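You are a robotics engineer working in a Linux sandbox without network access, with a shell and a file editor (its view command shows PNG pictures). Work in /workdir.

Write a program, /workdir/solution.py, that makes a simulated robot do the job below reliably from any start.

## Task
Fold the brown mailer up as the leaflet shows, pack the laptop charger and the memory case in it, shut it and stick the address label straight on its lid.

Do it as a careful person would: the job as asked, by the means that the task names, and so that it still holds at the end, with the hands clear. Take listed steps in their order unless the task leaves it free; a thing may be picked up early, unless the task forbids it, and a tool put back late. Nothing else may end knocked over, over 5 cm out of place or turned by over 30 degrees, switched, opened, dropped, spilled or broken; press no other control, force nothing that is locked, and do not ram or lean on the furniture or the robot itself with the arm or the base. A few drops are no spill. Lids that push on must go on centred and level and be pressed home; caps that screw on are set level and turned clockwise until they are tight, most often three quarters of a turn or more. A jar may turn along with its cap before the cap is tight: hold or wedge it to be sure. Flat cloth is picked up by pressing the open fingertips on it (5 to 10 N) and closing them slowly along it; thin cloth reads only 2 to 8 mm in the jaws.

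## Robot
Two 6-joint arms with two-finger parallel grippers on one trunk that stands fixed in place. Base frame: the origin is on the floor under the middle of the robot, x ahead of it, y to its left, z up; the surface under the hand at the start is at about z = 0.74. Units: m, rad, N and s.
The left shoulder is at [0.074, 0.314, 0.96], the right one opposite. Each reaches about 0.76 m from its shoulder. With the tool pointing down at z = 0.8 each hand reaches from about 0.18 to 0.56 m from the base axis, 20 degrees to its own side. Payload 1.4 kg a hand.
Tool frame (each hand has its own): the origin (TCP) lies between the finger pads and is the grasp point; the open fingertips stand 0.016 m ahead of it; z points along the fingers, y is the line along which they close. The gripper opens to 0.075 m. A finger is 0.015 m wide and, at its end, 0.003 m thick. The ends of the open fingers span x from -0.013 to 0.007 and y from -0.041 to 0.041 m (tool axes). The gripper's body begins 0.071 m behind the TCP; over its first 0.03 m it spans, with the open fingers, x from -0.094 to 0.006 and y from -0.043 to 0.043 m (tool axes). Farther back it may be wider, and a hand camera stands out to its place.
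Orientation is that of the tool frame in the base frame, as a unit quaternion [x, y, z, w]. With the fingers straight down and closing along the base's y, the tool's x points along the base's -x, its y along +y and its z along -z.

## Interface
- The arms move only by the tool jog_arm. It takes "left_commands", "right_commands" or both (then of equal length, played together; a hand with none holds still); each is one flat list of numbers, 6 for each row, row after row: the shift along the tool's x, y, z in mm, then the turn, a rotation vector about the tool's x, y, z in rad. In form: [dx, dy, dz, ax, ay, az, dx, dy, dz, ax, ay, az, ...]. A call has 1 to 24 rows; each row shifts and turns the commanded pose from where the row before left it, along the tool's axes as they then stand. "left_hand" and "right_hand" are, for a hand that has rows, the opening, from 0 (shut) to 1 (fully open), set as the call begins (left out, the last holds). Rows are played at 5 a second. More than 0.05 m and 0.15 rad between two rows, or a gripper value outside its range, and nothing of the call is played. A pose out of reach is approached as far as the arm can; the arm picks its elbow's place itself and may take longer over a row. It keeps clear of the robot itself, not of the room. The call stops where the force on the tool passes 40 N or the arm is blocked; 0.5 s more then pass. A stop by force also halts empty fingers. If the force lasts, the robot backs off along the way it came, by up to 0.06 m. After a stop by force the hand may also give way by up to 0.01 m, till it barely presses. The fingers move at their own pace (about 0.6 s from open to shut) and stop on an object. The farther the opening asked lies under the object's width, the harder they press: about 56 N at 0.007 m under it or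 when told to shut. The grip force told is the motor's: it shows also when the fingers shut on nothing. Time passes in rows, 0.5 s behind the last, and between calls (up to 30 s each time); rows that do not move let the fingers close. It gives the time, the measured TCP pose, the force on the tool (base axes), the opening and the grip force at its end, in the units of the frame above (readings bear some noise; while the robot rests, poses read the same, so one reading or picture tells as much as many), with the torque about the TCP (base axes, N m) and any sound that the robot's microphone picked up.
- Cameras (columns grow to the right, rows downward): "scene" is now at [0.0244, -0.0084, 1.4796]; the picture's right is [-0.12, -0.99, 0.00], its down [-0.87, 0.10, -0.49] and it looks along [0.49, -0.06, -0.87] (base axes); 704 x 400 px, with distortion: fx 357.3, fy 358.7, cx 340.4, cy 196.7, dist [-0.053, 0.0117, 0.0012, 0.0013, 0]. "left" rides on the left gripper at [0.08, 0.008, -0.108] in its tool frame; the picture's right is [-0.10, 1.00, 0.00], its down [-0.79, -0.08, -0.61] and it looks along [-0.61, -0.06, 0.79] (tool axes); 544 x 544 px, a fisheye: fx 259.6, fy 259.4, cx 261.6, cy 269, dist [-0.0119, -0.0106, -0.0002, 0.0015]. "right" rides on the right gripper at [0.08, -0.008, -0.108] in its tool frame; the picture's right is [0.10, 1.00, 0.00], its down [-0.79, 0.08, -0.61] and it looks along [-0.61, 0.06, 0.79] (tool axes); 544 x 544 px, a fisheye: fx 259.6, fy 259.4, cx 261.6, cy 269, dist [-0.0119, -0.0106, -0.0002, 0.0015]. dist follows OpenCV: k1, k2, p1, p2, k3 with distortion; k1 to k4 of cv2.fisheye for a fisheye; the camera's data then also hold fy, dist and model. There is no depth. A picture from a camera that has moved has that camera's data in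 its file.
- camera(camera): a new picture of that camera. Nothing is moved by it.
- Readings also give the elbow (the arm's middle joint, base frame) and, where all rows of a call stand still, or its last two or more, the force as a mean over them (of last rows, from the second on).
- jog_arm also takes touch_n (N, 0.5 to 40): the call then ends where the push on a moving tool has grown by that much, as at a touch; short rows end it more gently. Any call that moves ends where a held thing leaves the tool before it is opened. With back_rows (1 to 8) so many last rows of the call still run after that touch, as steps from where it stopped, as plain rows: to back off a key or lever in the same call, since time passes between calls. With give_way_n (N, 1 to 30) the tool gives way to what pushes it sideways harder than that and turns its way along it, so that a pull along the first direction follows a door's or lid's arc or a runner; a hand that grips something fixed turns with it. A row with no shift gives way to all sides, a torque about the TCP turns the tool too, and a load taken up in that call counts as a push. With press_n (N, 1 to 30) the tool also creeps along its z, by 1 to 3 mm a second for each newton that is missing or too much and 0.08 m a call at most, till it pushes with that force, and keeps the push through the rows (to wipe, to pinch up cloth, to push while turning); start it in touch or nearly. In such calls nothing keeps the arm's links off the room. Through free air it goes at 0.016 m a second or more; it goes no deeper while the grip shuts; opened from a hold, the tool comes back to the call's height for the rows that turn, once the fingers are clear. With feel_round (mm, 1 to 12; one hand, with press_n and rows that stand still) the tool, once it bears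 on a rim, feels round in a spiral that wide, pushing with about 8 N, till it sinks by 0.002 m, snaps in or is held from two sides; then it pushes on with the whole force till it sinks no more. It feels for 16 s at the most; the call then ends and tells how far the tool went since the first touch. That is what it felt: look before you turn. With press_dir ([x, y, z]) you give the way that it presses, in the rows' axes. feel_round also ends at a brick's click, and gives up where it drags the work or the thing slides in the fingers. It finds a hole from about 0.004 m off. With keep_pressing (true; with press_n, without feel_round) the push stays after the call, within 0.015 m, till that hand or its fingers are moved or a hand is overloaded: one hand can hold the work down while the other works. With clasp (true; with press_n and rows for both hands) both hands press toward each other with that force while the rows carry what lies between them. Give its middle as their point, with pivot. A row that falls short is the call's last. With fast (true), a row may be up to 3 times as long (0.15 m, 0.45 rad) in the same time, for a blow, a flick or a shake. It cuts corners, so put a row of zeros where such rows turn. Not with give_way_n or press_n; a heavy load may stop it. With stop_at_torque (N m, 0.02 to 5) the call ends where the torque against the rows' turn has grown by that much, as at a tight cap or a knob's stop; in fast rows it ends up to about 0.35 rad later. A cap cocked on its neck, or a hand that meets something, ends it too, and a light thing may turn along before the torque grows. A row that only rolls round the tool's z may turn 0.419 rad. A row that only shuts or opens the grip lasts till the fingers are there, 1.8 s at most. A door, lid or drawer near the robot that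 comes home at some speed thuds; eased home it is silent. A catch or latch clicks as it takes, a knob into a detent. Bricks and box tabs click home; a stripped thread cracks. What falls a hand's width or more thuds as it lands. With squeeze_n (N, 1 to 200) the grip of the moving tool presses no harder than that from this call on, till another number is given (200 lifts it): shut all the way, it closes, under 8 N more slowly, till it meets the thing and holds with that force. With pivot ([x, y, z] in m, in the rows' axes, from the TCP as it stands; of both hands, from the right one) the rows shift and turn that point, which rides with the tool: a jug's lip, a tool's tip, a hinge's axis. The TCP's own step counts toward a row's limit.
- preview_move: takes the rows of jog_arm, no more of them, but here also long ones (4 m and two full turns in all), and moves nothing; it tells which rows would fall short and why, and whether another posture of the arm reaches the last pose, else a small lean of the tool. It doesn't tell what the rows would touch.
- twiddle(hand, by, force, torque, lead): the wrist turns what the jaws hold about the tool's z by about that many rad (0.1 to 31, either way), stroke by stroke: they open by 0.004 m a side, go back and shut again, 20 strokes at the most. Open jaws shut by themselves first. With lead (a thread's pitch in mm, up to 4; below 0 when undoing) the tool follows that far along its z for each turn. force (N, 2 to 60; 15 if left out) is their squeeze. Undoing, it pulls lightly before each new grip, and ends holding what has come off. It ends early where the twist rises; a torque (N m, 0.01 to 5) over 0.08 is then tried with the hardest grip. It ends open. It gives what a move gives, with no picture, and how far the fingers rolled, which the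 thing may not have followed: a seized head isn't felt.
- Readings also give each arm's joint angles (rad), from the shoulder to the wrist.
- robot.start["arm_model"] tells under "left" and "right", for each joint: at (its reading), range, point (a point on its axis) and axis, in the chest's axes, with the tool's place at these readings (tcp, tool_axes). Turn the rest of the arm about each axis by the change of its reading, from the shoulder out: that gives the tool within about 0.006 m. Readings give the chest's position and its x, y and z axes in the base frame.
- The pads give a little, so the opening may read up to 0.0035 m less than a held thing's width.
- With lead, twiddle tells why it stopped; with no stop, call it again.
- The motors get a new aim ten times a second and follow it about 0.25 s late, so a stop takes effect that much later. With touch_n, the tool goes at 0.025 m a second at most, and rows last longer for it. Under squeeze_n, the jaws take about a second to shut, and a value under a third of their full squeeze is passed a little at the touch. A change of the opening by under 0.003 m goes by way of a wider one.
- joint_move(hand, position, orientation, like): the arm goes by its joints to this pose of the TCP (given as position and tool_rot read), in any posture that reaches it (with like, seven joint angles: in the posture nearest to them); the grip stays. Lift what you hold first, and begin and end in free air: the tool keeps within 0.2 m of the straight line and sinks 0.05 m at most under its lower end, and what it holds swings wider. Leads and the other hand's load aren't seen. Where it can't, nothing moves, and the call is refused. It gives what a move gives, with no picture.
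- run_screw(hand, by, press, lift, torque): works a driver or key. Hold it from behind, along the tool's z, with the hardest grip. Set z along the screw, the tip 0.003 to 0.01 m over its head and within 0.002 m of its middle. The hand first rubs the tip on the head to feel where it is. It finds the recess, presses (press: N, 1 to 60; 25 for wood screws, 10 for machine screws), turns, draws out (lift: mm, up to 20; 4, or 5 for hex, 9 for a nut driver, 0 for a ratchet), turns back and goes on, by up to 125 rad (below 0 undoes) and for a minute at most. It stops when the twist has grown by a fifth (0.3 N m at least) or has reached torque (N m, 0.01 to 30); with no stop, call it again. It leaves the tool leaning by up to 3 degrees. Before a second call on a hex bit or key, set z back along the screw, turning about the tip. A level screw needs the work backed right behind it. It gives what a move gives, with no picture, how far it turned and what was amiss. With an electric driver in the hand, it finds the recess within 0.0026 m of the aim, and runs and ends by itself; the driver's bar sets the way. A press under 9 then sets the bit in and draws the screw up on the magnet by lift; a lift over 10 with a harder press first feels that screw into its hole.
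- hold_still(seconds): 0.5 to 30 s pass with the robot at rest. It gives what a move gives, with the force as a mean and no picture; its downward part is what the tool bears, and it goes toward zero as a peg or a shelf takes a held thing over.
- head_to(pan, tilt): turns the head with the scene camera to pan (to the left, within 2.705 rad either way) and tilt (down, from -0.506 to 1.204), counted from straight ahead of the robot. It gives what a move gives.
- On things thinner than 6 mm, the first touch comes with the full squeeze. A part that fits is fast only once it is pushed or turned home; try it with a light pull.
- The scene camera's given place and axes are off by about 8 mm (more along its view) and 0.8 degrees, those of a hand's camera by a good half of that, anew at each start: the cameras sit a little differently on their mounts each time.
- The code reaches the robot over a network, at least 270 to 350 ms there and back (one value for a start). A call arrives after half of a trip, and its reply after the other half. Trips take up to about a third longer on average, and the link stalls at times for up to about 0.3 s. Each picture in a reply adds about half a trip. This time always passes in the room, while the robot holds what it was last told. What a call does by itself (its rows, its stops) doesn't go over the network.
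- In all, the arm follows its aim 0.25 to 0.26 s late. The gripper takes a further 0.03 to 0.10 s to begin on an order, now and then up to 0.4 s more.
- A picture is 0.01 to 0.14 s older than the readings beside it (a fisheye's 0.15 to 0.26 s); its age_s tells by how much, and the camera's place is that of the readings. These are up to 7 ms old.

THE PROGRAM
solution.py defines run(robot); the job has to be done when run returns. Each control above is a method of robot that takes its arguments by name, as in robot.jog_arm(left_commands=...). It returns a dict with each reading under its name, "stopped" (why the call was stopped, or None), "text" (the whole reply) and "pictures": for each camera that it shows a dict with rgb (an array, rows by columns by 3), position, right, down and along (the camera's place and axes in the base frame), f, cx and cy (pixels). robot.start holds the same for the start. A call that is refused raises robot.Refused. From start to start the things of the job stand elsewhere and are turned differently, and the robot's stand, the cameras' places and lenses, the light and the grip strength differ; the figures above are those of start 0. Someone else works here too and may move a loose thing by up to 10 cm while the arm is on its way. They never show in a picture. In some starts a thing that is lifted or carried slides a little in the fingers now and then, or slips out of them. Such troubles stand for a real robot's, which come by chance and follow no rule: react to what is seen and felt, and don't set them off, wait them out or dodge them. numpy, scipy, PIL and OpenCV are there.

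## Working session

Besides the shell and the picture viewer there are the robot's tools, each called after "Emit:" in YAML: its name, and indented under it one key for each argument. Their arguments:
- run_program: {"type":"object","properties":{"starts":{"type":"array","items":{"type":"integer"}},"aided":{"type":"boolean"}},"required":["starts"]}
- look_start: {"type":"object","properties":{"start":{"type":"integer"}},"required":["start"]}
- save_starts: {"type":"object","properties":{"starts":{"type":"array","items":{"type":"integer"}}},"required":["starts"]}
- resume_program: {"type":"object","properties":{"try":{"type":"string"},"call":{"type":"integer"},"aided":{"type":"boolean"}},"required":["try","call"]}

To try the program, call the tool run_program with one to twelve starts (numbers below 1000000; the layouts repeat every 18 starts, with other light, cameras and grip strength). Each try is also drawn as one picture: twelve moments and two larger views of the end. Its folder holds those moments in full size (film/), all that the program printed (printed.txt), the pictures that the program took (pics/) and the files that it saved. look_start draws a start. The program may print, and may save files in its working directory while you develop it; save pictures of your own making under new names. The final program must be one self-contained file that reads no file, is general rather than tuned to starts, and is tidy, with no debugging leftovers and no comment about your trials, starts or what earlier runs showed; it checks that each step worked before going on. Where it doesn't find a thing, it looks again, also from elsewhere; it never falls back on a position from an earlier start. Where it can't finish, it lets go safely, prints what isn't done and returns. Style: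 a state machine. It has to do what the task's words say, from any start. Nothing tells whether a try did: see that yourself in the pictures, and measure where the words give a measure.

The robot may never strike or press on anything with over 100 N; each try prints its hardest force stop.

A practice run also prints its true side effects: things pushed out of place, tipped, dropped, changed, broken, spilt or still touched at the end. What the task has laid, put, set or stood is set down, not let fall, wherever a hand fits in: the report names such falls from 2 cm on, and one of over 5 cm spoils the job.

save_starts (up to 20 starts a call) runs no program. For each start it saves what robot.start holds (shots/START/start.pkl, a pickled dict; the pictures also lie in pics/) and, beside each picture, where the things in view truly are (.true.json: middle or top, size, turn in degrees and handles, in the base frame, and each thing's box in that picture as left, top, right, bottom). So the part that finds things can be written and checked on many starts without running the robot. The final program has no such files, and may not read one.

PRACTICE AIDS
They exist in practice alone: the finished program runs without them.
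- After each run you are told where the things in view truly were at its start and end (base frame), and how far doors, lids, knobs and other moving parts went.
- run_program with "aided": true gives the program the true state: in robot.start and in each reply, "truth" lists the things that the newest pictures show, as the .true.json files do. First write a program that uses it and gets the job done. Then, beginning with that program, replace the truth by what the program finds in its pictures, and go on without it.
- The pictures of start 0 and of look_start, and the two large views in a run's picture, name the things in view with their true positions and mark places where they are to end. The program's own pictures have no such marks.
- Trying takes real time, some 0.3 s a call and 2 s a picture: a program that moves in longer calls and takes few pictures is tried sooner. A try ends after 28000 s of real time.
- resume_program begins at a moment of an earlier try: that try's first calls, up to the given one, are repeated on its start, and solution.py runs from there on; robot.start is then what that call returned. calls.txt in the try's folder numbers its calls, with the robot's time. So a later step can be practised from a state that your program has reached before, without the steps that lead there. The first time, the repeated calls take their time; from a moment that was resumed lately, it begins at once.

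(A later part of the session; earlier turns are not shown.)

```bash
cd /workdir; cat dev/arm.py dev/rig.py dev/place.py dev/dbg.py
```

```text
# ---------------------------------------------------------------- the arms
TIP = np.array([0.001, 0, 0.016])
CORNER = np.array([0.006, 0, 0.016])    # the tip's lowest edge when the hand leans to its camera's side
PALM = np.array([0.006, 0, -0.071])     # the front edge of the gripper's body
STIFFNESS = np.array([80, 80, 80, 30, 11.5, 10.0])
STRETCHED = 0.6     # the elbow is kept bent by this much
FRICTION = np.array([0.2, 0.36, 0.25, 0.08, 0.04, 0.035])


class Arm:
    """One arm: the pose last commanded, and a model of how the true pose differs from the one read."""

    def __init__(self, start, hand):
        self.hand = hand
        self.side = 1 if hand == "left" else -1
        self.chain = Chain(start, hand)
        self.errors = np.zeros(22)      # joint offsets (6), compliances (4), the camera's seat (6), the arm's foot (6)
        self.seat = None
        self.read(start)
        self.rest()

    def rest(self):
        """The command lies where the arm is."""
        self.command, self.aimed, self.lead = self.reading, self.q, np.zeros(6)

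    def leading(self, angles):
        """Commands that run ahead of these angles by as much as friction holds the joints back."""
        commands = []
        for q in angles:
            self.lead = np.clip(self.lead + 6 * (q - self.aimed), -FRICTION / STIFFNESS, FRICTION / STIFFNESS)
            self.aimed = q
            commands.append(q + self.lead)
        return commands

    def read(self, reply):
        self.reading = tool_pose(reply, self.hand)
        angles = np.array(reply[self.hand + "_joint angles"])[self.chain.used]
        self.q = self.chain.inverse(self.reading, angles)[0]
        self.force = np.array(reply[self.hand + "_ft_force"])
        self.torque = np.array(reply[self.hand + "_wrist_torque"])
        self.width = reply[self.hand + "_gripper_width"]
        self.squeeze = reply[self.hand + "_gripper_force"]

    def loads(self, q):
        """Torque of the arm's own weight about each joint."""
        T, points, axes = self.chain.forward(q)
        masses = [(1, 1.5, (points[1] + points[2]) / 2), (2, 1.0, (points[2] + points[3]) / 2),
                  (3, 0.5, points[4]), (5, 1.0, apply(T, [-0.044, 0, -0.11]))]
        torque = np.zeros(6)
        for last, mass, at in masses:
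            arm = at - points[:last + 1]
            torque[:last + 1] += 9.81 * mass * (axes[:last + 1, 1] * arm[:, 0] - axes[:last + 1, 0] * arm[:, 1])
        return torque

    def bend(self, q, errors=None):
        errors = self.errors if errors is None else errors
        return errors[:6] + np.r_[0, errors[6:10], 0] * self.loads(q)

    def foot(self, errors=None):
        errors = self.errors if errors is None else errors
        return frame(self.chain.points[0]) @ twist(errors[16:]) @ frame(-self.chain.points[0])

    def true_pose(self, q=None, errors=None):
        q = self.q if q is None else q
        return self.foot(errors) @ self.chain.forward(q + self.bend(q, errors))[0]

    def camera_pose(self, q=None, errors=None):
        errors = self.errors if errors is None else errors
        return self.true_pose(q, errors) @ self.seat @ twist(errors[10:16])

    def solve(self, goal, q):
        """Motor angles that truly put the tool at the goal, and how far it is missed."""
        limits = self.chain.range + [0.04, -0.04]
        limits[2, 0] = STRETCHED
        bend = self.bend(q)
        true, miss = self.chain.inverse(inv(self.foot()) @ goal, q + bend, limits + bend[:, None])
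        return true - self.bend(true - bend), miss

    def pushing(self, pose, force, point=TIP):
        """The pose to aim at so that the soft arm rests at the given one while that point pushes with that force."""
        q = self.solve(pose, self.aimed)[0]
        T, points, axes = self.chain.forward(q)
        return self.true_pose(q + np.cross(axes, apply(T, point) - points) @ force / STIFFNESS)

    @property
    def goal(self):
        """The true pose that the present command stands for."""
        return self.true_pose(self.aimed)


ERROR_MEAN = np.r_[[0] * 6, 0.0008, 0, 0.007, 0.003, [0] * 12]
ERROR_SPREAD = np.r_[[0.012] * 3, [0.05] * 3, 0.001, 0.001, 0.003, 0.003, [0.003] * 3, [0.006] * 3,
                     [0.008] * 3, [0.015] * 3]


def calibrate(arms, box, views):
    """Fits both arms' errors and the blank's pose to hand pictures: (arm, angles, camera in box, information)."""
    weights = [np.linalg.cholesky(np.linalg.inv(4 * np.linalg.inv(H) + np.diag([4e-4] * 3 + [2e-3] * 3) ** 2)).T
               for *_, H in views]
    mean = np.r_[0, 0, 0, ERROR_MEAN, ERROR_MEAN]
    spread = np.r_[0.015, 0.015, 0.03, ERROR_SPREAD, ERROR_SPREAD]

    def unpack(x):
        return box @ twist([x[0], x[1], 0, 0, 0, x[2]]), dict(zip(HANDS, (x[3:25], x[25:])))

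    def residual(x):
        moved, errors = unpack(x)
        gaps = [inv(moved @ seen) @ arm.camera_pose(q, errors[arm.hand]) for arm, q, seen, _ in views]
        return np.concatenate([w @ np.r_[g[:3, 3], logrot(g[:3, :3])] for w, g in zip(weights, gaps)]
                              + [(x - mean) / spread])

    x = least_squares(residual, mean, x_scale=spread, max_nfev=8).x
    x = least_squares(residual, x, x_scale=spread, loss="soft_l1", f_scale=2.0, max_nfev=6).x
    fitted, errors = unpack(x)
    for h in HANDS:
        arms[h].errors = errors[h]
    return fitted, np.abs(residual(x)[:6 * len(views)]).reshape(-1, 6).max(1)


LOST = "left the tool"
YIELD = np.array([4, 4, 4, 2, 1.2, 0.8]) / STIFFNESS


class Rig:
    """The robot, moved by true poses of its tools."""

    def __init__(self, robot):
        self.robot = robot
        self.arms = {h: Arm(robot.start, h) for h in HANDS}
        for h, arm in self.arms.items():
            arm.seat = inv(arm.reading) @ Picture(robot.start["pictures"][h]).pose
        self.reply = robot.start

    def note(self, reply):
        self.reply = reply
        for arm in self.arms.values():
            arm.read(reply)
        return reply

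    def wait(self, seconds=0.5):
        return self.note(self.robot.hold_still(seconds=seconds))

    def at(self, hand, tip, axes, finger=0.0, push=None, point=TIP):
        """The pose with the fingertip at that place (mm, box frame), pushing with that force.

        Everything is given as for the right hand, and mirrored for the left. finger: the tip's offset along the tool's y.
        """
        flip = np.array([-self.arms[hand].side, 1, 1])
        place = (np.asarray(tip, float) - axes @ (1000 * point + [0, finger, 0])) / 1000
        pose = self.box @ frame(flip * place, flip[:, None] * axes * flip[[1, 0, 2]])
        return pose if push is None else self.arms[hand].pushing(pose, self.box[:3, :3] @ (flip * push), point)

    def tip(self, hand, finger=0.0, point=TIP):
        """Where the fingertip is, in the terms of at()."""
        arm = self.arms[hand]
        return 1000 * apply(inv(self.box) @ arm.true_pose(), point - [0, arm.side * finger / 1000, 0]) * [-arm.side, 1, 1]

    def heard(self, sound):
        return any(line.startswith("heard") and sound in line for line in self.reply["text"].split("\n"))

    def picture(self, camera):
        return Picture(self.robot.camera(camera=camera)["pictures"][camera])

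    def move(self, paths, speed=0.2, grip=None, rest=0, carrying=False, **options):
        """Leads each hand through its true poses, the hands in step. Gives the reason if it was stopped."""
        paths = {h: [self.arms[h].goal] + list(p) for h, p in paths.items()}
        legs = max(len(p) for p in paths.values()) - 1
        paths = {h: p + p[-1:] * (legs + 1 - len(p)) for h, p in paths.items()}
        angles = {h: [self.arms[h].aimed] for h in paths}
        step, turn = min(speed / 5, 0.036), min(0.05 + speed * 0.4, 0.11)
        for k in range(legs):
            gaps = [inv(p[k]) @ p[k + 1] for p in paths.values()]
            n = max(max(np.linalg.norm(g[:3, 3]) / step, np.linalg.norm(logrot(g[:3, :3])) / turn) for g in gaps)
            n = max(1, int(np.ceil(n - 1e-3)))
            for h, p in paths.items():
                for i in range(1, n + 1):
                    q, miss = self.arms[h].solve(blend(p[k], p[k + 1], i / n), angles[h][-1])
                    if miss > 0.003 and i == n: say('MISS', h, k, round(miss * 1000), q * 57.3)
                    if miss > 0.025:
                        raise Trouble(f"the {h} hand cannot reach {np.round(p[k + 1][:3, 3], 3)}")
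                    angles[h].append(q)
        angles = self.smoothed(angles, rest)
        total = len(next(iter(angles.values()))) - 1
        size = int(np.ceil(total / np.ceil(total / 24)))
        for first in range(0, total, size):
            aims = {h: arm.goal for h, arm in self.arms.items()}
            stopped = self.play({h: q[first + 1:first + size + 1] for h, q in angles.items()}, grip or {}, options)
            if stopped and LOST in stopped and not carrying:
                # Card slipping from between the fingers is no fault: both hands take up what they were doing.
                done = min(first + int(re.search(r"in row (\d+)", self.reply["text"]).group(1)), total)
                left = {h: [arm.true_pose(q) for q in angles[h][done:]] if h in angles else [aims[h]]
                        for h, arm in self.arms.items()}
                return self.move(left, speed, grip, **options)
            if stopped:
                return stopped
        return None

    def follow(self, hand, pose, **options):
        """Moves on to the pose against a springy load, aiming past it by as much as the arm has given way so far."""
        arm = self.arms[hand]
        aim = arm.solve(pose, arm.aimed)[0] + np.clip(arm.aimed - arm.q, -YIELD, YIELD)
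        return self.move({hand: [arm.true_pose(aim)]}, **options)

    def smoothed(self, angles, rest):
        """The rows of angles with long steps split up, and rows at rest added."""
        rows = {h: q[:1] for h, q in angles.items()}
        for steps in zip(*(zip(q, q[1:]) for q in angles.values())):
            gaps = [inv(self.arms[h].chain.forward(a)[0]) @ self.arms[h].chain.forward(b)[0] for h, (a, b) in zip(angles, steps)]
            n = 1 + int(max(max(np.linalg.norm(g[:3, 3]) / 0.04, np.linalg.norm(logrot(g[:3, :3])) / 0.12) for g in gaps))
            for h, (a, b) in zip(angles, steps):
                rows[h] += list(np.linspace(a, b, n + 1)[1:])
        return {h: q + q[-1:] * rest for h, q in rows.items()}

    def play(self, angles, grip, options):
        """One call of jog_arm, which also keeps track of where the commands now lie."""
        call, poses = dict(options), {}
        for h, qs in angles.items():
            arm = self.arms[h]
            poses[h] = [arm.command] + [arm.chain.forward(q)[0] for q in arm.leading(qs)]
            steps = [inv(a) @ b for a, b in zip(poses[h], poses[h][1:])]
            call[h + "_commands"] = [float(v) for d in steps for v in np.r_[d[:3, 3] * 1000, logrot(d[:3, :3])]]
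            if h in grip:
                call[h + "_hand"] = float(np.clip(grip[h] / 0.075, 0, 1))
        reply = self.note(self.robot.jog_arm(**call))
        short = [h for h in angles if f"{h} hand out of reach" in reply["text"]]
        for h, arm in self.arms.items():
            if reply["stopped"] or h in short:
                arm.rest()
            elif h in angles:
                arm.command = poses[h][-1]
        return reply["stopped"] or ("out of reach" if short else None)


def facing(camera, out=0.0, back=0.0):
    """Tool axes in the box frame: fingers down, the camera towards that bearing, the wrist leaning out and back."""
    return ry(out) @ rx(back) @ rz(camera + 180) @ DOWN


class Trouble(Exception):
    """A step did not work."""


# ---------------------------------------------------------------- getting ready
def level(pose):
    """The pose laid flat on the table."""
    return frame([pose[0, 3], pose[1, 3], TABLE], rz(np.degrees(np.arctan2(pose[1, 0], pose[0, 0]))))


def park(rig):
    rig.move({h: [frame([0.28, arm.side * 0.42, 1.0], DOWN)] for h, arm in rig.arms.items()})


def see_blank(rig):
    picture = rig.picture("scene")
    box = find_blank(picture)[0]
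    camera, _, share = fit_blank(picture, inv(box) @ picture.pose)
    return box, share


def drag(rig, goal):
    """Slides the flat blank to the goal with a fingertip on each side wall."""
    start, axes, spot = rig.box, facing(0, 5, 0), np.array([132, 35, 0])

    def poses(box, z, push=None):
        rig.box = box
        return {h: rig.at(h, spot + [0, 0, z], axes, push=push) for h in HANDS}

    def pulling(s, pull):
        here, ahead = poses(blend(start, goal, s), 3), poses(blend(start, goal, s + 0.01), 3)
        return {h: rig.arms[h].pushing(here[h], pull * unit(ahead[h][:3, 3] - here[h][:3, 3]) + [0, 0, -10]) for h in HANDS}

    def go(steps, **options):
        rig.move({h: [step[h] for step in steps] for h in HANDS}, **options)

    go([poses(start, 120), poses(start, 25)], grip=dict.fromkeys(HANDS, 0))
    go([poses(start, -5), poses(start, 3, (0, 0, -10))], speed=0.1)
    show(rig, 'down', *HANDS)
    go([pulling(s, 4.5) for s in np.linspace(0, 1, 5)], speed=0.08, rest=1)
    show(rig, 'dragged', *HANDS)
    here = {h: arm.true_pose() for h, arm in rig.arms.items()}
    go([here, {h: frame([0, 0, 0.03]) @ here[h] for h in HANDS}, poses(goal, 120)], speed=0.15)
    show(rig, 'off', *HANDS)


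def calibrate_hands(rig):
    views = []
    centre = rig.box[:3, 3]
    for h, arm in rig.arms.items():
        s = arm.side
        for p, yaw, pitch, roll in [((0.02, 0.08, 0.87), 0, 0, 0), ((-0.02, 0.02, 0.81), 45, 0, 0),
                                    ((0.02, 0.0, 0.81), 0, -20, 0), ((0.04, 0.04, 0.82), -90, -20, 0),
                                    ((0.06, 0.03, 0.82), -120, 0, 0), ((-0.02, 0.12, 0.81), -30, 20, 0),
                                    ((-0.02, 0.12, 0.81), -30, 0, -25)]:
            pose = frame([centre[0] + p[0], centre[1] + s * p[1], p[2]], rz(s * yaw) @ ry(pitch) @ rx(-s * roll) @ DOWN)
            try:
                rig.move({h: [pose]}, rest=1)
            except Trouble as e:
                say(e)
                continue
            picture = shot(rig, h, 'cal')
            camera, information, share = fit_blank(picture, inv(rig.box) @ picture.pose)
            if share > 0.45:
                views.append((arm, arm.q, camera, information))
        rig.move({h: [frame([0.33, s * 0.28, 0.92], DOWN)]}, grip={h: 0})
    rig.box, misfit = calibrate(rig.arms, rig.box, views)
    say('cal', rig.box[:3, 3] * 1000, misfit)


import pickle, time, os, sys, traceback
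np.set_printoptions(precision=1, suppress=True, linewidth=200)
LOG = []; DEFL = []; PICS = None
class Counted:
    def __init__(s, robot, n=0): s._r = robot; s.n = n; s.start = robot.start; s.Refused = robot.Refused; s.truth = robot.start.get('truth')
    def __getattr__(s, k):
        f = getattr(s._r, k)
        def g(**a):
            s.n += 1
            r = f(**a)
            s.truth = r.get('truth', s.truth)
            return r
        return g
OUT = []; HIDE = ()
def say(*a):
    OUT.append(' '.join(str(x) for x in a)); open('out.txt','a').write(OUT[-1]+'\n')
def extras(r):
    return [l[:60] for l in r['text'].split('\n') if not l.startswith(('left_','right_','chest','head','t:')) and 'joints allow' not in l and not l.startswith('stops so far')]
SHORT = {'front wall':'F','back wall':'B','lid':'L','tuck flap':'T'}
for _a in ('left','right'):
    for _n,_k in (('front ear','fe'),('back ear','be'),('outer wall','o'),('wall top','t'),('inner wall','i'),('lid wing','w')): SHORT[_a+' '+_n] = _a[0]+_k
def angles(rig, thr=1.5):
    T = rig.robot.truth or []
    s = ' '.join(sorted(f"{SHORT[t['name'][13:]]}={t['now']:.0f}" for t in T if t['name'][13:] in SHORT and 'now' in t and abs(t['now'])>thr and SHORT[t['name'][13:]] not in HIDE))
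    for t in T:
        if t['name']=='brown mailer': s += f" |{t['centre'][0]*1000:.0f},{t['centre'][1]*1000:.0f},{t['yaw']:.0f}" + (f" tilt{t['tilt']}" if t['tilt']>1 else '')
    return s
def show(rig, tag='', *hands, pic=False):
    o = f"#{rig.robot.n} {tag}"
    for h in hands:
        a = rig.arms[h]; F = (rig.box[:3,:3].T@a.force)*[-a.side,1,1]
        o += f" {h[0]}({','.join(f'{x:.0f}' for x in rig.tip(h))})F({','.join(f'{x:.0f}' for x in F)})w{a.width*1000:.0f}"
    say(o, angles(rig), *extras(rig.reply))
    if pic and PICS: shot(rig, hands[0] if PICS=='hand' else PICS, tag)
_play = Rig.play
def _logged(self, angles, grip, options):
    q0 = {h: self.arms[h].q for h in angles}
    r = _play(self, angles, grip, options)
    for h in angles: a = self.arms[h]; DEFL.append(dict(h=h, n=getattr(self.robot,'n',0), q0=q0[h], path=np.array(angles[h]), lead=a.lead, q=a.q, F=a.force, M=self.reply[h+'_wrist_torque']))
    return r
Rig.play = _logged
def shot(rig, c, tag=''):
    p = rig.robot.camera(camera=c)
    LOG.append(dict(cam=c, tag=tag, n=rig.robot.n, pic=p['pictures'][c], truth=p.get('truth'), q={h:a.q for h,a in rig.arms.items()}, w={h:a.width for h,a in rig.arms.items()}, box=getattr(rig,'box',None)))
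    return Picture(p['pictures'][c])
def state(rig):
    d = {k:v for k,v in rig.__dict__.items() if k not in ('robot','arms')}
    d['reply'] = {k:v for k,v in rig.reply.items() if k!='pictures'}
    return dict(rig=d, arms={h:{k:v for k,v in a.__dict__.items() if k!='chain'} for h,a in rig.arms.items()}, chains={h:a.chain.__dict__ for h,a in rig.arms.items()}, n=rig.robot.n)
def mark(rig, name):
    pickle.dump(state(rig), open(f'cp_{name}.pkl','wb')); say('MARK', name, rig.robot.n, 't', rig.reply['t'])
def restore(robot, path, cls=None):
    d = pickle.load(open(path,'rb')); d = d.get('state', d)
    rig = (cls or Rig).__new__(cls or Rig); rig.__dict__.update(d['rig']); rig.robot = Counted(robot, d['n']); rig.arms = {}
    for h in HANDS:
        a = Arm.__new__(Arm); a.__dict__.update(d['arms'][h]); a.chain = Chain.__new__(Chain); a.chain.__dict__.update(d['chains'][h]); rig.arms[h] = a
    return rig
def run(robot):
    rig = restore(robot, RESUME) if RESUME else Rig(Counted(robot))
    try: go(rig)
    except Exception: say(traceback.format_exc()[-900:])
    finally: pickle.dump(dict(log=LOG, defl=DEFL, state=state(rig)), open('log.pkl','wb'))
def true_box(rig):
    T = {x['name']: x for x in rig.robot.truth}
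    if 'brown mailer' not in T:
        l, r = (np.array(T[f'brown mailer {s} outer wall']['centre']) for s in HANDS)
        return frame([*((l + r) / 2)[:2], TABLE], rz(np.degrees(np.arctan2(*(r - l)[1::-1]))))
    t = T['brown mailer']
    return frame([t['centre'][0], t['centre'][1], TABLE], rz(t['yaw']))
def cheat(rig, tag=''):
    shot(rig, 'scene', tag)
    if not hasattr(rig, 'off'): rig.off = rig.box @ inv(true_box(rig))
    rig.box = rig.off @ true_box(rig)
    now = {t['name'][13:]: t.get('now') for t in rig.robot.truth}
    rig.rise = 180 - (now.get('lid') or 0) - (now.get('back wall') or 84)
def truth_of(rig, name):
    t = {x['name']: x for x in rig.robot.truth}[name]
    return rig.off @ frame([t['centre'][0], t['centre'][1], TABLE], rz(t['yaw']))
def items(rig):
    return ' '.join(f"{t['name'][:3]}{apply(inv(true_box(rig)), t['centre'])*1000}y{t['yaw']-np.degrees(logrot(true_box(rig)[:3,:3])[2]):.0f}t{t['tilt']}" for t in rig.robot.truth if t['name'] in SIZE)
```

```bash
cd /workdir; cat dev/fold.py dev/pack.py
```

```text
# ---------------------------------------------------------------- folding
# Places are in mm in the box frame, written for the right hand (Rig.at mirrors them for the left).
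OTHER = {"left": "right", "right": "left"}
TOP = 1000 * CARD


def cs(deg):
    return np.cos(np.radians(deg)), np.sin(np.radians(deg))


def stand_by(rig, hand):
    return rig.at(hand, (230, -40, 170), facing(-30, 10))


def bear_down(rig, hand, force):
    """Presses down with that force from where the hand touches."""
    arm = rig.arms[hand]
    rig.move({hand: [arm.pushing(arm.true_pose(), np.array([0, 0, -force]))]}, speed=0.15)


def hold(rig, hand, spot, axes, force=22, over=100):
    """Pins the mailer to the table with the shut fingers."""
    x, y = spot
    rig.move({hand: [rig.at(hand, (x, y, over), axes)]}, grip={hand: 0})
    rig.move({hand: [rig.at(hand, (x, y, 20), axes), rig.at(hand, (x, y, -2), axes)]}, speed=0.15)
    bear_down(rig, hand, force)
    show(rig, 'hold', hand)


def let_go(rig, hand, lift=100):
    """Takes the load off without shifting what the hand rests on, and lifts the hand."""
    here = rig.arms[hand].true_pose()
    rig.move({hand: [here, frame([0, 0, lift / 1000]) @ here]}, speed=0.15)


def nick(rig, hand, edge, camera, outward, length, lean=0, force=21):
    """Starts a crease: one fingertip pins the blank, the other pad takes the panel's edge, and the hand rolls.

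    outward: the bearing from the crease to the edge, length: how far that is.
    """
    arm, way, edge = rig.arms[hand], np.append(cs(outward), 0), np.append(edge, 0.0)
    finger = np.sign(facing(camera)[:, 1] @ way)

    def axes(roll):
        return rz(outward) @ ry(-roll) @ facing(camera - outward, 0, lean)

    def by_pad(span, roll, gap=0.0, z=0, force=20):
        return rig.at(hand, edge + gap * way + [0, 0, z], axes(roll), finger * span / 2, (0, 0, -force))

    def by_pin(roll):
        return rig.at(hand, edge - length * way + [0, 0, TOP], axes(roll), -finger * length / 2, (0, 0, -force))

    rig.move({hand: [by_pad(75, -2.5, 6, z, 0) for z in (90, 18, 9, 5, 2, 0, -2)]}, grip={hand: 0.075})
    rig.move({hand: [by_pad(75, -2.5, 6)]}, speed=0.12)
    show(rig, f'down {rig.tip(hand, finger * 37.3)}', hand, pic=True)
    rig.move({hand: [by_pad(52, -2.5, -5)] * 3 + [by_pad(52, -8, -3, force=15)]}, grip={hand: 0.052}, speed=0.06)
    edge += ((rig.tip(hand, finger * 500 * arm.width) - edge) @ way) * way
    show(rig, f"felt {arm.squeeze} {edge}", hand, pic=True)
    rig.move({hand: [by_pad(75, -8, -2, force=15)] * 3 + [by_pad(75, -2.5)]}, grip={hand: 0.075}, speed=0.06)
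    show(rig, f'open {rig.tip(hand, finger * 37.3)}', hand, pic=True)
    rig.move({hand: [by_pin(-2.5)] * 2 + [by_pin(r) for r in np.arange(3.5, 42, 6)]}, grip={hand: (length - 1.5) / 1000})
    show(rig, f"roll {arm.squeeze}", hand, pic=True)
    rig.move({hand: [by_pin(r) for r in (30, 15)]})
    here = arm.true_pose()
    rig.move({hand: [here, frame([0, 0, 0.004]) @ here]}, speed=0.15)
    rig.move({hand: [frame([0, 0, z]) @ here for z in (0.006, 0.008, 0.03, 0.1)]}, grip={hand: 0.075})
    show(rig, 'nicked', hand)


def on_wall(side, x, angle, r, off):
    """The place r along the front (-1) or back (1) wall when it is raised by the angle, and off its outer face."""
    c, s = cs(angle)
    return np.array([x, side * (61.5 + r * c + off * s), 1.4 + r * s - off * c])


def wall_push(side, angle):
    c, s = cs(angle)
    return np.interp(angle, (10, 110, 144), (0, 5, 10)) * np.array([0, -side * s, c])


def raise_back(rig, hand):
    holder = OTHER[hand]

    def pose(tip, lean, yaw, roll, push=None):
        return rig.at(hand, tip, rz(yaw) @ facing(-90, lean) @ rz(roll), push=push)

    def behind(x, angle, r, *turns):
        return pose(on_wall(1, x, angle, r, 6), *turns, push=wall_push(1, angle) * min(1, 55 / r) ** 2)

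    rig.move({hand: [rig.at(hand, (190, 100, 110), facing(-60, 30)), pose((185, 180, 50), 58, -28, 0)]}, grip={hand: 0})
    hold(rig, holder, (40, -36), facing(0, 0, 28), 26)
    rig.move({hand: [pose((165, 192, 5), 58, -28, 0)]}, speed=0.1)
    show(rig, 'beside', hand, pic=True)
    rig.move({hand: [pose((112, 198, 5), 58, -28, 0)]}, speed=0.08)
    show(rig, 'under', hand, pic=True)
    rig.move({hand: [behind(104, 14, 134, 60, -24, 10), behind(100, 28, 128, 64, -18, 22), behind(100, 50, 120, 70, -4, 35), behind(96, 70, 112, 70, 8, 25)]}, speed=0.1)
    show(rig, 'lift', hand, pic=True)
    rig.move({hand: [behind(88, 78, 90, 68, 12, 20), behind(72, 85, 58, 65, 12, 12)]}, speed=0.1)
    show(rig, 'slide', hand, pic=True)
    rig.move({hand: [behind(70, 100, 52, 60, 8, 0), behind(70, 118, 52, 55, 0, -8), behind(70, 144, 52, 52, -5, -15)]}, speed=0.1)
    show(rig, 'over', hand, holder, pic=True)
    rig.wait(8)
    rig.move({hand: [pose(on_wall(1, 72, a, 54, 8), *turns) for a, *turns in ((115, 55, 0, -8), (90, 62, 10, 10), (62, 66, 10, 22))]
              + [pose((185, 115, 70), 58, -5, 5), rig.at(hand, (230, 40, 130), facing(-60, 25)), stand_by(rig, hand)]}, speed=0.15)
    let_go(rig, holder, 120)
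    rig.move({holder: [stand_by(rig, holder)]})
    show(rig, 'back done', hand, pic=True)


def raise_front(rig, hand):
    holder = OTHER[hand]
    axes = facing(0, 30, 4)

    def ahead(z, push=None, y=-134):
        return rig.at(hand, (76, y, z), axes, 37.5, push)

    def pad(angle, push=None):
        tip = on_wall(-1, 76, angle, 63, 1.4) - [0, 0, 12] if angle <= 90 else on_wall(-1, 76, angle, 53, 1.4)
        return rig.at(hand, tip, axes, 37.5, push)

    rig.move({hand: [ahead(90, y=-110), ahead(60)]}, grip={hand: 0.075})
    hold(rig, holder, (8, 15), facing(-90, 18, 20), 22, 120)
    rig.move({hand: [ahead(20), ahead(4)]}, speed=0.1)
    show(rig, 'before', hand, pic=True)
    for a in (15, 30, 45, 60, 75, 90):
        rig.move({hand: [pad(a, (0, 3, 1))]}, speed=0.08)
        show(rig, f'{a} {rig.tip(hand, 37.5)}', hand, holder)
    show(rig, f'upright {rig.tip(hand, 37.5)}', hand, pic=True)
    rig.move({hand: [pad(a, wall_push(-1, a)) for a in (105, 120, 132, 144)]}, speed=0.08)
    show(rig, 'over', hand, holder, pic=True)
    rig.wait(8)
    rig.move({hand: [pad(a) for a in (120, 100, 80, 60)] + [rig.at(hand, (85, -100, 100), axes, 37.5), stand_by(rig, hand)]}, speed=0.15)
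    let_go(rig, holder, 130)
    show(rig, 'front done', hand, pic=True)


def hold_middle(rig, hand):
    hold(rig, hand, (15, 5), facing(-90, 18, 18), 22, 120)


def turn_ears(rig, hand):
    def behind(side, angle, axes, force=0.0, off=5, r=45):
        (c, s), (cw, sw) = cs(angle), cs(84)
        inward = np.array([0, -side * sw, cw])
        along, across = c * np.array([1, 0, 0]) + s * inward, c * inward - s * np.array([1, 0, 0])
        return rig.at(hand, on_wall(side, 95, 84, 20, 0) + r * along - off * across, axes, push=force * across)

    back = [(0, -90, 38, 0), (30, -90, 45, 10), (60, -90, 50, 22), (90, -95, 45, 30), (120, -105, 32, 33), (138, -115, 24, 33), (155, -115, 22, 33)]
    rig.move({hand: [rig.at(hand, (190, 70, 120), facing(-80, 30)), rig.at(hand, (162, 92, 70), facing(-90, 38)),
                     behind(1, 0, facing(-90, 38), off=22)]}, grip={hand: 0})
    show(rig, 'behind', hand, pic=True)
    rig.move({hand: [behind(1, a, facing(*turns), a / 70) for a, *turns in back]}, speed=0.1, rest=5)
    show(rig, 'back ear', hand, pic=True)
    rig.move({hand: [behind(1, a, facing(-110, 28, 30)) for a in (135, 115, 90, 65)] + [rig.at(hand, (140, 0, 85), facing(-120, 20, 15))]}, speed=0.15)
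    front = [(0, -150, 10, 8), (30, -145, 12, 10), (60, -130, 15, 10), (90, -115, 18, 6), (120, -100, 16, 2), (138, -90, 12, 0), (150, -90, 12, 0)]
    rig.move({hand: [rig.at(hand, (150, -90, 85), facing(-150, 10, 5)), behind(-1, 0, facing(-150, 10, 5), off=24)]})
    show(rig, 'ahead', hand, pic=True)
    rig.move({hand: [behind(-1, a, facing(*turns), a / 70) for a, *turns in front]}, speed=0.1, rest=5)
    show(rig, 'front ear', hand, pic=True)
    rig.move({hand: [behind(-1, a, facing(-90, 15, 8), r=42) for a in (135, 115, 90, 65)] + [rig.at(hand, (150, -20, 100), facing(-90, 12, 8))]}, speed=0.15)
    show(rig, 'ears done', hand)


def straighten_walls(rig, hand):
    """Turning the ears leaves both walls leaning out; a push sets them up again."""
    def behind(tip, lean, yaw, roll, push=None):
        return rig.at(hand, tip, rz(yaw) @ facing(-90, lean) @ rz(roll), push=push)

    def ahead(tip, push=None):
        return rig.at(hand, tip, facing(-150, 10, 5), push=push)

    clear = ahead(on_wall(-1, 76, 55, 56, 16))
    rig.move({hand: [ahead((110, -90, 100)), ahead((80, -114, 80)), clear]}, grip={hand: 0})
    rig.move({hand: [ahead(on_wall(-1, 76, 92, 45, 6), (0, 2, 0))]}, speed=0.08, rest=3)
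    show(rig, 'front up', hand, pic=True)
    rig.move({hand: [ahead((76, -90, 48)), ahead((90, -90, 100))]})
    way = [rig.at(hand, (190, 100, 110), facing(-60, 30)), behind((160, 130, 60), 58, -5, 5), behind(on_wall(1, 75, 60, 50, 12), 62, 8, 15)]
    rig.move({hand: [rig.at(hand, (190, 0, 120), facing(-90, 20))] + way})
    rig.move({hand: [behind(on_wall(1, 75, 92, 50, 6), 62, 8, 10, (0, -2, 0))]}, speed=0.08, rest=3)
    show(rig, 'back up', hand, pic=True)
    rig.move({hand: way[::-1]})
    show(rig, 'straight', hand)


# The inner fingertip's x and z, the opening, the hand's lean outward and backward, and its push.
ROLL = [(92, 110, 60, 45, 24, (-1, 0)), (76, 104, 60, 48, 24, (-0.7, -0.5)), (63, 94, 60, 45, 24, (-0.7, -1)),
        (53, 80, 60, 36, 25, (-1, -1.5)), (50, 66, 57, 26, 27, (-1, -2)), (51, 50, 52, 20, 30, (-1, -3)),
        (55, 37, 47, 14, 34, (-1, -3)), (63, 28, 38, 8, 38, (-1, -3)), (73, 24, 28, 4, 41, (-1, -2)),
        (82, 23, 19, 0, 44, (-1, -1))]


def roll_side(rig, hand):
    def inner(x, z, lean, width=0, push=(0, 0), back=22):
        return rig.at(hand, (x, 24, z), facing(-90, lean, back), width / 2, (push[0], 0, push[1]))

    rig.move({hand: [inner(225, 100, 15), inner(245, 35, 30), inner(240, 5, 35)]}, grip={hand: 0})
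    rig.move({hand: [inner(222, 5, 35, push=(-1, 0))]}, speed=0.08)
    arc = [(98 + r * c, r * s, (-s, c)) for (c, s), r in zip(map(cs, (15, 30, 45, 60, 75)), (119, 116, 114, 113, 112))]
    rig.move({hand: [inner(x, z, 35, push=push) for x, z, push in arc[:3]]}, speed=0.1)
    for (x, z, push), width, lean in zip(arc[3:], (30, 60), (38, 42)):
        rig.move({hand: [inner(x, z, lean, width, push)]}, grip={hand: width / 1000})
    for x, z, width, lean, back, push in ROLL:
        rig.move({hand: [inner(x, z, lean, width, push, back)]}, grip={hand: width / 1000}, speed=0.1)
        if z < 70: show(rig, f'roll {rig.tip(hand, width / 2)}', hand)
    mark(rig, 'rolled' + hand)
    rig.move({hand: [inner(90, 22, 0, 10, back=45)]}, grip={hand: 0.009}, speed=0.06, rest=2)
    show(rig, f'shut {rig.tip(hand, 0, PALM)}', hand)
    press_home(rig, hand)
    rig.move({hand: [rig.arms[hand].true_pose()]})
    rig.move({hand: [inner(95, 22, 0, back=46)]}, grip={hand: 0.034}, rest=1)
    rig.move({hand: [inner(95, 85, 0, back=28), rig.at(hand, (110, -10, 120), facing(-90, 10, 15))]})
    show(rig, 'side done', hand)


def press_home(rig, hand):
    """With the rolled wall between the fingers, the edge of the palm pushes its top down until the tabs click."""
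    arm, force = rig.arms[hand], 10
    x, y, _ = rig.tip(hand, point=PALM)
    for _ in range(10):
        pose = rig.at(hand, (x, y, 72), facing(-90, 0, 45), push=(-0.1 * force, 0, -force), point=PALM)
        stopped = rig.move({hand: [pose]}, speed=0.05, rest=6)
        show(rig, f'press {force:.0f} {rig.tip(hand, 0, PALM)} {arm.width*1000:.1f} {arm.squeeze}', hand)
        if rig.heard("click"):
            return True
        force += -2 if stopped else np.clip(0.6 * (37 - np.linalg.norm(arm.force)), 1, 6)
    return False


# ---------------------------------------------------------------- packing
SIZE = {"laptop charger": (105, 44, 22), "memory case": (82, 42, 16)}
BERTH = {"laptop charger": (-20, 20), "memory case": (30, -26)}


def reachable(arm, pose):
    q, start = arm.aimed, arm.goal
    for s in (0.25, 0.5, 0.75, 1):
        q, miss = arm.solve(blend(start, pose, s), q)
    return miss < 0.001 and q[2] > 0.85 and np.abs(q[:, None] - arm.chain.range).min() > 0.08


def lifted(pose, mm):
    return frame([0, 0, mm / 1000]) @ pose


def choose_grasp(arm, item):
    """The most upright grasp across the item that the arm reaches, in the item's frame, and whether it is upright."""
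    for _, pitch, roll, turn in sorted((abs(p) / 12 + abs(r) / 4, p, r, t) for t in (0, 180)
                                       for p in (0, -10, 10, -20, 20, -30, 30) for r in (0, -6, 6, -12, 12, -18, 18)):
        height = 0.005 + 0.026 * np.sin(np.radians(abs(roll)))
        grasp = frame([0, 0, height], rz(turn) @ ry(pitch) @ rx(roll) @ DOWN) @ frame(-TIP)
        if reachable(arm, item @ grasp) and reachable(arm, lifted(item @ grasp, 60)):
            return grasp, roll == 0 and abs(pitch) <= 10
    raise Trouble("an item lies out of reach")


def carry(rig, hand, item, grasp, goal, width):
    """Takes the item from its pose to the goal. Tells whether it stayed in the fingers all the way."""
    arm, take, put = rig.arms[hand], item @ grasp, goal @ grasp
    rig.move({hand: [lifted(take, 90), lifted(take, 35)]}, grip={hand: 0.075})
    rig.move({hand: [lifted(take, z) for z in (15, 6, 0)]}, speed=0.08)
    rig.move({hand: [take]}, grip={hand: 0}, rest=3)
    show(rig, 'gripped', hand)
    if abs(arm.width - width) < 0.008:
        rig.move({hand: [lifted(take, z) for z in (10, 30, 95)]}, speed=0.12, carrying=True)
    if abs(arm.width - width) < 0.008:
        rig.move({hand: [lifted(put, 95)]}, speed=0.15, carrying=True)
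    if abs(arm.width - width) < 0.008:
        show(rig, 'over', hand, pic=True)
        rig.move({hand: [lifted(put, z) for z in (20, 10, 4, 0, -2)]}, speed=0.08, carrying=True)
        show(rig, 'down', hand)
    held, here = abs(arm.width - width) < 0.008, arm.true_pose()
    rig.move({hand: [here]}, grip={hand: width + 0.006}, rest=1)
    rig.move({hand: [lifted(here, z) for z in (10, 30, 110)]}, speed=0.12)
    return held


def pack(rig, name):
    hand, arm = "left", rig.arms["left"]
    for _ in range(6):
        item = find_item(rig, name)
        grasp, upright = choose_grasp(arm, item)
        if upright:
            goal = rig.box @ frame([*np.array(BERTH[name]) / 1000, CARD], rz(180 * (grasp[0, 0] < 0)))
        else:
            goal = frame(apply(rig.box, [-0.19, 0.02, 0]), item[:3, :3])
        held = carry(rig, hand, item, grasp, goal, SIZE[name][1] / 1000)
        rig.move({hand: [stand_by(rig, hand)]})
        if held and upright:
            return
```

```bash
cd /workdir; cat dev/lid.py dev/label.py; cat dev/exp5.py dev/exp6.py dev/exp7.py dev/exp8.py
```

```text
# ---------------------------------------------------------------- the lid
def on_lid(rise, s, x, depth=0.0):
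    """The place s along the lid when it stands at that angle over the box, and so far off its inner face."""
    c, n = cs(rise)
    return np.array([x, 68 - s * c - depth * n, 64 + s * n - depth * c])


def on_wing(rise, angle, s, r, off=0.0):
    c, n = cs(angle)
    return on_lid(rise, s, 87.3 + r * c + off * n, r * n - off * c)


def on_flap(rise, angle, x, r, off=0.0):
    c, n = cs(angle)
    return on_lid(rise, 119.7 + r * c + off * n, x, r * n - off * c)


def by_wall(rig, hand, z):
    return rig.at(hand, on_wall(-1, 58, 85, z, 0), rx(5) @ facing(0, 30))


def hold_wall(rig, hand, goal=None):
    """Pinches the front wall, slides the box to the goal and presses it to the table."""
    rig.move({hand: [by_wall(rig, hand, z) for z in (115, 75, 44)]}, grip={hand: 0.036}, speed=0.15)
    rig.move({hand: [by_wall(rig, hand, 44)]}, grip={hand: 0}, rest=2)
    if goal is not None:
        rig.box = goal
        rig.move({hand: [by_wall(rig, hand, 44)]}, speed=0.05)
    bear_down(rig, hand, 12)
    show(rig, 'wall held', hand)


def release_wall(rig, hand):
    rig.move({hand: [rig.arms[hand].true_pose()]})
    rig.move({hand: [rig.arms[hand].true_pose()]}, grip={hand: 0.03}, rest=1)
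    rig.move({hand: [by_wall(rig, hand, 80), by_wall(rig, hand, 115), stand_by(rig, hand)]})


def bend_wing(rig, hand, start=0):
    def pose(angle, r=24, s=72):
        return rig.at(hand, on_wing(96, angle, s, r), rx(-6) @ rz(-angle) @ facing(0, 45))

    rig.move({hand: [pose(start, 105, 140), pose(start, 60, 108), pose(start)]}, grip={hand: 0.075})
    rig.move({hand: [pose(start)]}, grip={hand: 0}, rest=3)
    show(rig, 'wing held', hand, pic=True)
    rig.move({hand: [pose(a) for a in np.linspace(start, 108, 10)]}, speed=0.1)
    show(rig, 'wing bent', hand, pic=True)
    rig.move({hand: [pose(a) for a in (95, 80, 65, 52)]}, speed=0.1)
    rig.move({hand: [pose(52)]}, grip={hand: 0.04}, rest=1)
    rig.move({hand: [pose(52, 60, 108), pose(45, 95, 130)]})
    show(rig, 'wing done', hand)


def bend_flap(rig, hand):
    def pose(rise, angle, r=28):
        return rig.at(hand, on_flap(rise, angle, 50 + 0.8 * (r - 28), r), rx(90 - rise + angle) @ facing(0, 48))

    rig.move({hand: [rig.at(hand, (170, 0, 260), facing(0, 40)), pose(96, 0, 85), pose(96, 0)]}, grip={hand: 0.075})
    rig.move({hand: [pose(96, 0)]}, grip={hand: 0}, rest=3)
    show(rig, 'flap held', hand, pic=True)
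    rig.move({hand: [pose(96 + a / 8, a) for a in np.linspace(0, 112, 10)]}, speed=0.1)
    show(rig, 'flap bent', hand, pic=True)
    rig.move({hand: [pose(105, a) for a in (100, 85, 70, 56)]}, speed=0.1)
    rig.move({hand: [pose(105, 56)]}, grip={hand: 0.04}, rest=1)
    rig.move({hand: [pose(105, 56, 85), stand_by(rig, hand)]})
    show(rig, 'flap done', hand)


def flatten_wing(rig, hand):
    """With one finger behind the lid, the other sweeps the wing in; pinched flat, it springs back to stand square."""
    def pose(tip, width, force=0.0):
        return rig.at(hand, tip, rx(-6) @ facing(0, 65), width / 2, (-force, 0, 0))

    rise = rig.rise

    def step(angle, width, force=0.0, r=38):
        rig.move({hand: [pose(on_wing(rise, angle, 72, r, 3), width, force)]}, grip={hand: width / 1000}, speed=0.08)

    rig.move({hand: [pose(on_lid(rise, 100, 190, 26), 56), pose(on_lid(rise, 72, 150, 22), 56)]}, grip={hand: 0.056})
    show(rig, 'beside', hand, pic=True)
    step(55, 56, 0, 28)
    step(85, 56, 3, 32)
    show(rig, 'square', hand)
    for angle, width, force in ((110, 56, 4.5), (128, 46, 4.5), (145, 30, 3.5), (160, 17, 2)):
        step(angle, width, force)
    rig.move({hand: [pose(on_lid(rise, 72, 52, 0), 0)]}, grip={hand: 0}, rest=4)
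    show(rig, 'flat', hand, pic=True)
    for angle, width in ((150, 28), (120, 48)):
        step(angle, width)
    rig.move({hand: [pose(on_lid(rise, 72, 110, 36), 56), pose(on_lid(rise, 100, 190, 36), 56), stand_by(rig, hand)]}, grip={hand: 0.056}, speed=0.15)
    show(rig, 'flattened', hand, pic=True)


def hold_rim(rig, hand):
    """Both fingertips press on the top of a side wall, with the whole hand clear of the lid's way."""
    def pose(z, push=None):
        return rig.at(hand, (98, -8, z), facing(0, 56), push=push, point=CORNER)

    rig.move({hand: [pose(100)]}, grip={hand: 0.07})
    rig.move({hand: [pose(z) for z in (78, 72, 68, 65, 63)]}, speed=0.1)
    show(rig, 'rim', hand, pic=True)
    bear_down(rig, hand, 18)
    show(rig, 'rim held', hand, pic=True)


def bend_lid(rig, hand):
    """Creases the lid's hinge, so that the lid leans over the box by itself."""
    def pose(rise, s=104, force=0.0):
        return rig.at(hand, on_lid(rise, s, -10, -6), facing(0, 38, 0), push=force * (on_lid(rise, 0, 0, 1) - on_lid(rise, 0, 0)))

    rig.move({hand: [rig.at(hand, (150, 20, 260), facing(0, 38)), pose(100, 190), pose(114, 150), pose(116)]}, grip={hand: 0})
    show(rig, 'behind', hand, pic=True)
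    rig.move({hand: [pose(a, force=(100 - a) / 40) for a in (100, 85, 70)]}, speed=0.08)
    show(rig, 'lid 70', hand, OTHER[hand])
    rig.move({hand: [pose(a, force=(100 - a) / 40) for a in (55, 40, 28)]}, speed=0.08)
    show(rig, 'lid bent', hand, OTHER[hand], pic=True)
    rig.move({hand: [pose(a) for a in (45, 60, 75, 88)] + [pose(85, 170)]}, speed=0.15)
    show(rig, 'lid done', hand, pic=True)


def tuck_flap(rig, hand):
    """One fingertip bends the flap in behind the front wall while the other bears the lid down."""
    def fingers(rise, angle):
        """The tips' places on the flap and on the lid, whose hinge has come forward with the back wall."""
        return on_flap(rise, angle, -15, 42, 1.5) - [0, 7, 0], on_lid(rise, 70, -15, -1.5) - [0, 7, 0]

    def on_flap_alone(rise, angle, force=0.0, lift=0):
        return rig.at(hand, fingers(rise, angle)[0] + [0, 0, lift], facing(0, 30), 35, (0, 0, -force), CORNER)

    def astride(rise, angle):
        front, rear = fingers(rise, angle)
        width, lean = np.linalg.norm(rear - front), np.degrees(np.arctan2(*(rear - front)[[2, 1]]))
        rig.follow(hand, rig.at(hand, front, rx(lean) @ facing(0, 30), width / 2, point=CORNER), grip={hand: width / 1000}, speed=0.06)
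        show(rig, f'{rise} {angle} {front} {rig.tip(hand, width / 2, CORNER)}', hand)

    def on_top(rise, lean, force):
        return rig.at(hand, fingers(rise, 0)[1], rx(lean) @ facing(0, 30), -37.5, (0, 0, -force), CORNER)

    rig.move({hand: [on_flap_alone(rig.rise, 50, lift=40)]}, grip={hand: 0.07})
    show(rig, 'above', hand, pic=True)
    rig.move({hand: [on_flap_alone(*step) for step in ((rig.rise, 50), (58, 55, 0.5), (48, 64, 1.0))]}, speed=0.08)
    show(rig, 'lowered', hand)
    for step in ((45, 80), (43, 94), (42, 107), (41, 109), (39, 109), (31, 107), (24, 106)):
        astride(*step)
    mark(rig, 'tucked')
    rig.move({hand: [on_top(19, 12, 2.5)]}, grip={hand: 0.066}, speed=0.06)
    show(rig, 'eased', hand, pic=True)
    rig.move({hand: [on_top(15, 3, 3), on_top(8, 0, 4)]}, grip={hand: 0.075}, speed=0.06)
    show(rig, 'down', hand, pic=True)
    rig.move({hand: [on_top(0, 0, 8)]}, speed=0.06, rest=5)
    show(rig, 'shut', hand, pic=True)
    let_go(rig, hand, 60)
    show(rig, 'off', hand, pic=True)


# ---------------------------------------------------------------- the label
LABEL = (76, 114)
PINCH = 11      # so much of the label's end is between the fingers


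def push_box(rig, goal):
    """Two fingertips on the front wall slide the shut box to the goal."""
    start = rig.box

    def poses(box, y, z):
        rig.box = box
        return {h: rig.at(h, (78, y, z), facing(0, 30)) for h in HANDS}

    def go(steps, **options):
        rig.move({h: [step[h] for step in steps] for h in HANDS}, **options)

    go([poses(start, -88, 110), poses(start, -88, 30)], grip=dict.fromkeys(HANDS, 0))
    go([poses(blend(start, goal, s), -71, 30) for s in np.linspace(0, 1, 4)], speed=0.06)
    go([poses(goal, -88, 30), poses(goal, -88, 110), {h: stand_by(rig, h) for h in HANDS}])


def by_end(base, y, z, camera, pitch):
    """The pose with the fingertips at that place on a frame's y axis, pointing along it and down by the pitch."""
    return base @ frame([0, y / 1000, z / 1000], facing(camera, 0, 90 - pitch)) @ frame(-TIP)


def take_label(rig, label, camera, pitch=42):
    hand, grasp = "right", PINCH - LABEL[1] / 2
    rig.move({hand: [by_end(label, grasp - 25, 60, camera, pitch)]}, grip={hand: 0.03})
    rig.move({hand: [by_end(label, grasp - 25, 2, camera, pitch)]}, speed=0.1)
    rig.move({hand: [by_end(label, grasp, 2, camera, pitch)]}, speed=0.05)
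    show(rig, 'at label', hand, pic=True)
    rig.move({hand: [by_end(label, grasp, 2, camera, pitch)]}, grip={hand: 0}, rest=3)
    show(rig, 'pinched', hand, pic=True)
    for u in (30, 60, 90, 130):
        rig.move({hand: [by_end(label, grasp + 0.3 * u, 2 + 0.71 * u, camera, pitch)]}, speed=0.04, carrying=True)
        show(rig, f'peel {u}', hand, pic=True)
        say(lab(rig))


LID_TOP = 64
SPOT = 18       # the leaflet has the label this far right of the lid's middle


def lay_label(rig, camera, pitch=30, free=108):
    """Sets the far end down at the hinge and swings the held end down onto the lid."""
    hand, lane = "right", rig.box @ frame([SPOT / 1000, 0, 0])

    def pose(slope, lift=0):
        c, n = cs(slope)
        return by_end(lane, 57 - free * c, LID_TOP + free * n + lift, camera, pitch)

    rig.move({hand: [pose(pitch + 12, 30), pose(pitch + 12, 8)]}, carrying=True)
    show(rig, 'above', hand, pic=True); lab(rig)
    rig.move({hand: [pose(pitch + 12, -3)]}, speed=0.03, carrying=True)
    show(rig, 'touch', hand, pic=True); lab(rig)
    rig.move({hand: [pose(a, -2) for a in np.linspace(pitch + 12, 4.5, 6)]}, speed=0.05, carrying=True)
    show(rig, 'laid', hand, pic=True); lab(rig)


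def free_label(rig, camera, pitch=30):
    """One hand pins the label down while the other opens and peels its finger off the glue."""
    lane = rig.box @ frame([SPOT / 1000, 0, 0])

    def pin(y, z, force=0):
        return rig.at("left", (-SPOT, y, LID_TOP + z), facing(0, 35), push=(0, 0, -force), point=CORNER)

    rig.move({"left": [pin(30, 40)]}, grip={"left": 0})
    rig.move({"left": [pin(30, 8), pin(30, 0), pin(30, 0, 5)]}, speed=0.06)
    rig.move({"left": [pin(30, 6), pin(-10, 8), pin(-10, 0), pin(-10, 0, 6)]}, speed=0.06)
    show(rig, 'pinned', "left", pic=True); lab(rig)
    rig.move({"right": [by_end(lane, -49, LID_TOP + 10, camera, pitch)]}, grip={"right": 0.008}, rest=2)
    show(rig, 'opened', "right", pic=True); lab(rig)
    rig.move({"right": [by_end(lane, -60, LID_TOP + 12, camera, pitch), by_end(lane, -80, LID_TOP + 16, camera, pitch)]}, speed=0.03)
    show(rig, 'drawn', "right", pic=True); lab(rig)
    rig.move({"right": [by_end(lane, -80, LID_TOP + 60, camera, pitch), stand_by(rig, "right")]})
    let_go(rig, "left", 40)
    rig.move({"left": [stand_by(rig, "left")]})
RESUME = None
def go(rig):
    park(rig); rig.note(rig.robot.head_to(pan=0, tilt=1.0))
    t = {x['name']: x for x in rig.robot.start['truth']}['brown mailer']
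    goal = frame([0.36, 0.04 if t['centre'][1] > -0.05 else -0.08, TABLE], rz(-90))
    for k in range(3):
        shot(rig, 'scene', 'flat')
        rig.box, share = see_blank(rig); D = inv(goal) @ rig.box; show(rig, f'seen {share:.2f} {D[:2,3]*1000} {np.degrees(logrot(D[:3,:3]))[2]:.1f}')
        if np.abs(D[:2,3]).max() < 0.012 and abs(logrot(D[:3,:3])[2]) < 0.06: break
        drag(rig, goal); park(rig)
    calibrate_hands(rig); show(rig); mark(rig, 'cal')
RESUME = '/workdir/runs/020_start16/cp_strips.pkl'
def go(rig):
    L, R = HANDS
    if not nick(rig, L, (118, 121.6), 0, 90, 60, 48): return
    cheat(rig, 'bnick'); mark(rig, 'bnick')
    raise_back(rig, L); cheat(rig, 'back'); mark(rig, 'back')
    if not nick(rig, L, (50, -124.5), 0, -90, 63, 38): return
    cheat(rig, 'fnick')
    raise_front(rig, L); rig.move({R: [stand_by(rig, R)]}); cheat(rig, 'front'); mark(rig, 'front')
RESUME = '/workdir/runs/020_start16/cp_strips.pkl'
def go(rig):
    L, R = HANDS; arm = rig.arms[L]
    hold(rig, R, (30, 40), facing(0, 20), 28)
    def pad(x, y, z, push=None, cam=0): return rig.at(L, (x, y, z), facing(cam, 0, -5), -15, push)
    for x, y0, y1 in ((118, 129, 100), (140, 127, 95), (104, 127, 100)):
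        rig.move({L: [pad(x, y0, 40), pad(x, y0, 10)]}, grip={L: 0.03})
        rig.move({L: [pad(x, y0, -2), pad(x, y0, 0, (0,0,-5))]}, speed=0.08); o = [rig.tip(L, -15)]
        for y in np.linspace(y0-8, y1-20, 5):
            rig.move({L: [pad(x, y, 0, (0,0,-5))]}, speed=0.08); o.append(np.r_[rig.tip(L, -15)[1:], (rig.box[:3,:3].T@arm.force)[1]])
        say(x, *o, angles(rig))
        p = rig.tip(L, -15); rig.move({L: [pad(x, p[1]+3, 0), pad(x, p[1]+3, 20)]})
RESUME = '/workdir/runs/054_start16/cp_taken.pkl'; PICS='hand'
def lab(rig): say(*[f"  label {apply(inv(true_box(rig)), t['centre'])*1000} y{t['yaw']} t{t['tilt']} {np.array(t['foot_top_z'])*1000-740} { {k:v for k,v in t.items() if k not in ('name','centre','size','yaw','tilt','foot_top_z')} }" for t in rig.robot.truth if 'address' in t['name']])
def go(rig):
    L, R = HANDS
    rig.move({L: [stand_by(rig, L)]}); cheat(rig)
    lay_label(rig, 0); mark(rig, 'laid'); free_label(rig, 0); cheat(rig); lab(rig); shot(rig, R, 'after'); shot(rig, L, 'after'); mark(rig, 'freed')
HIDE = [a+b for a in 'lr' for b in ('fe','be','o','t','i','w')]
```

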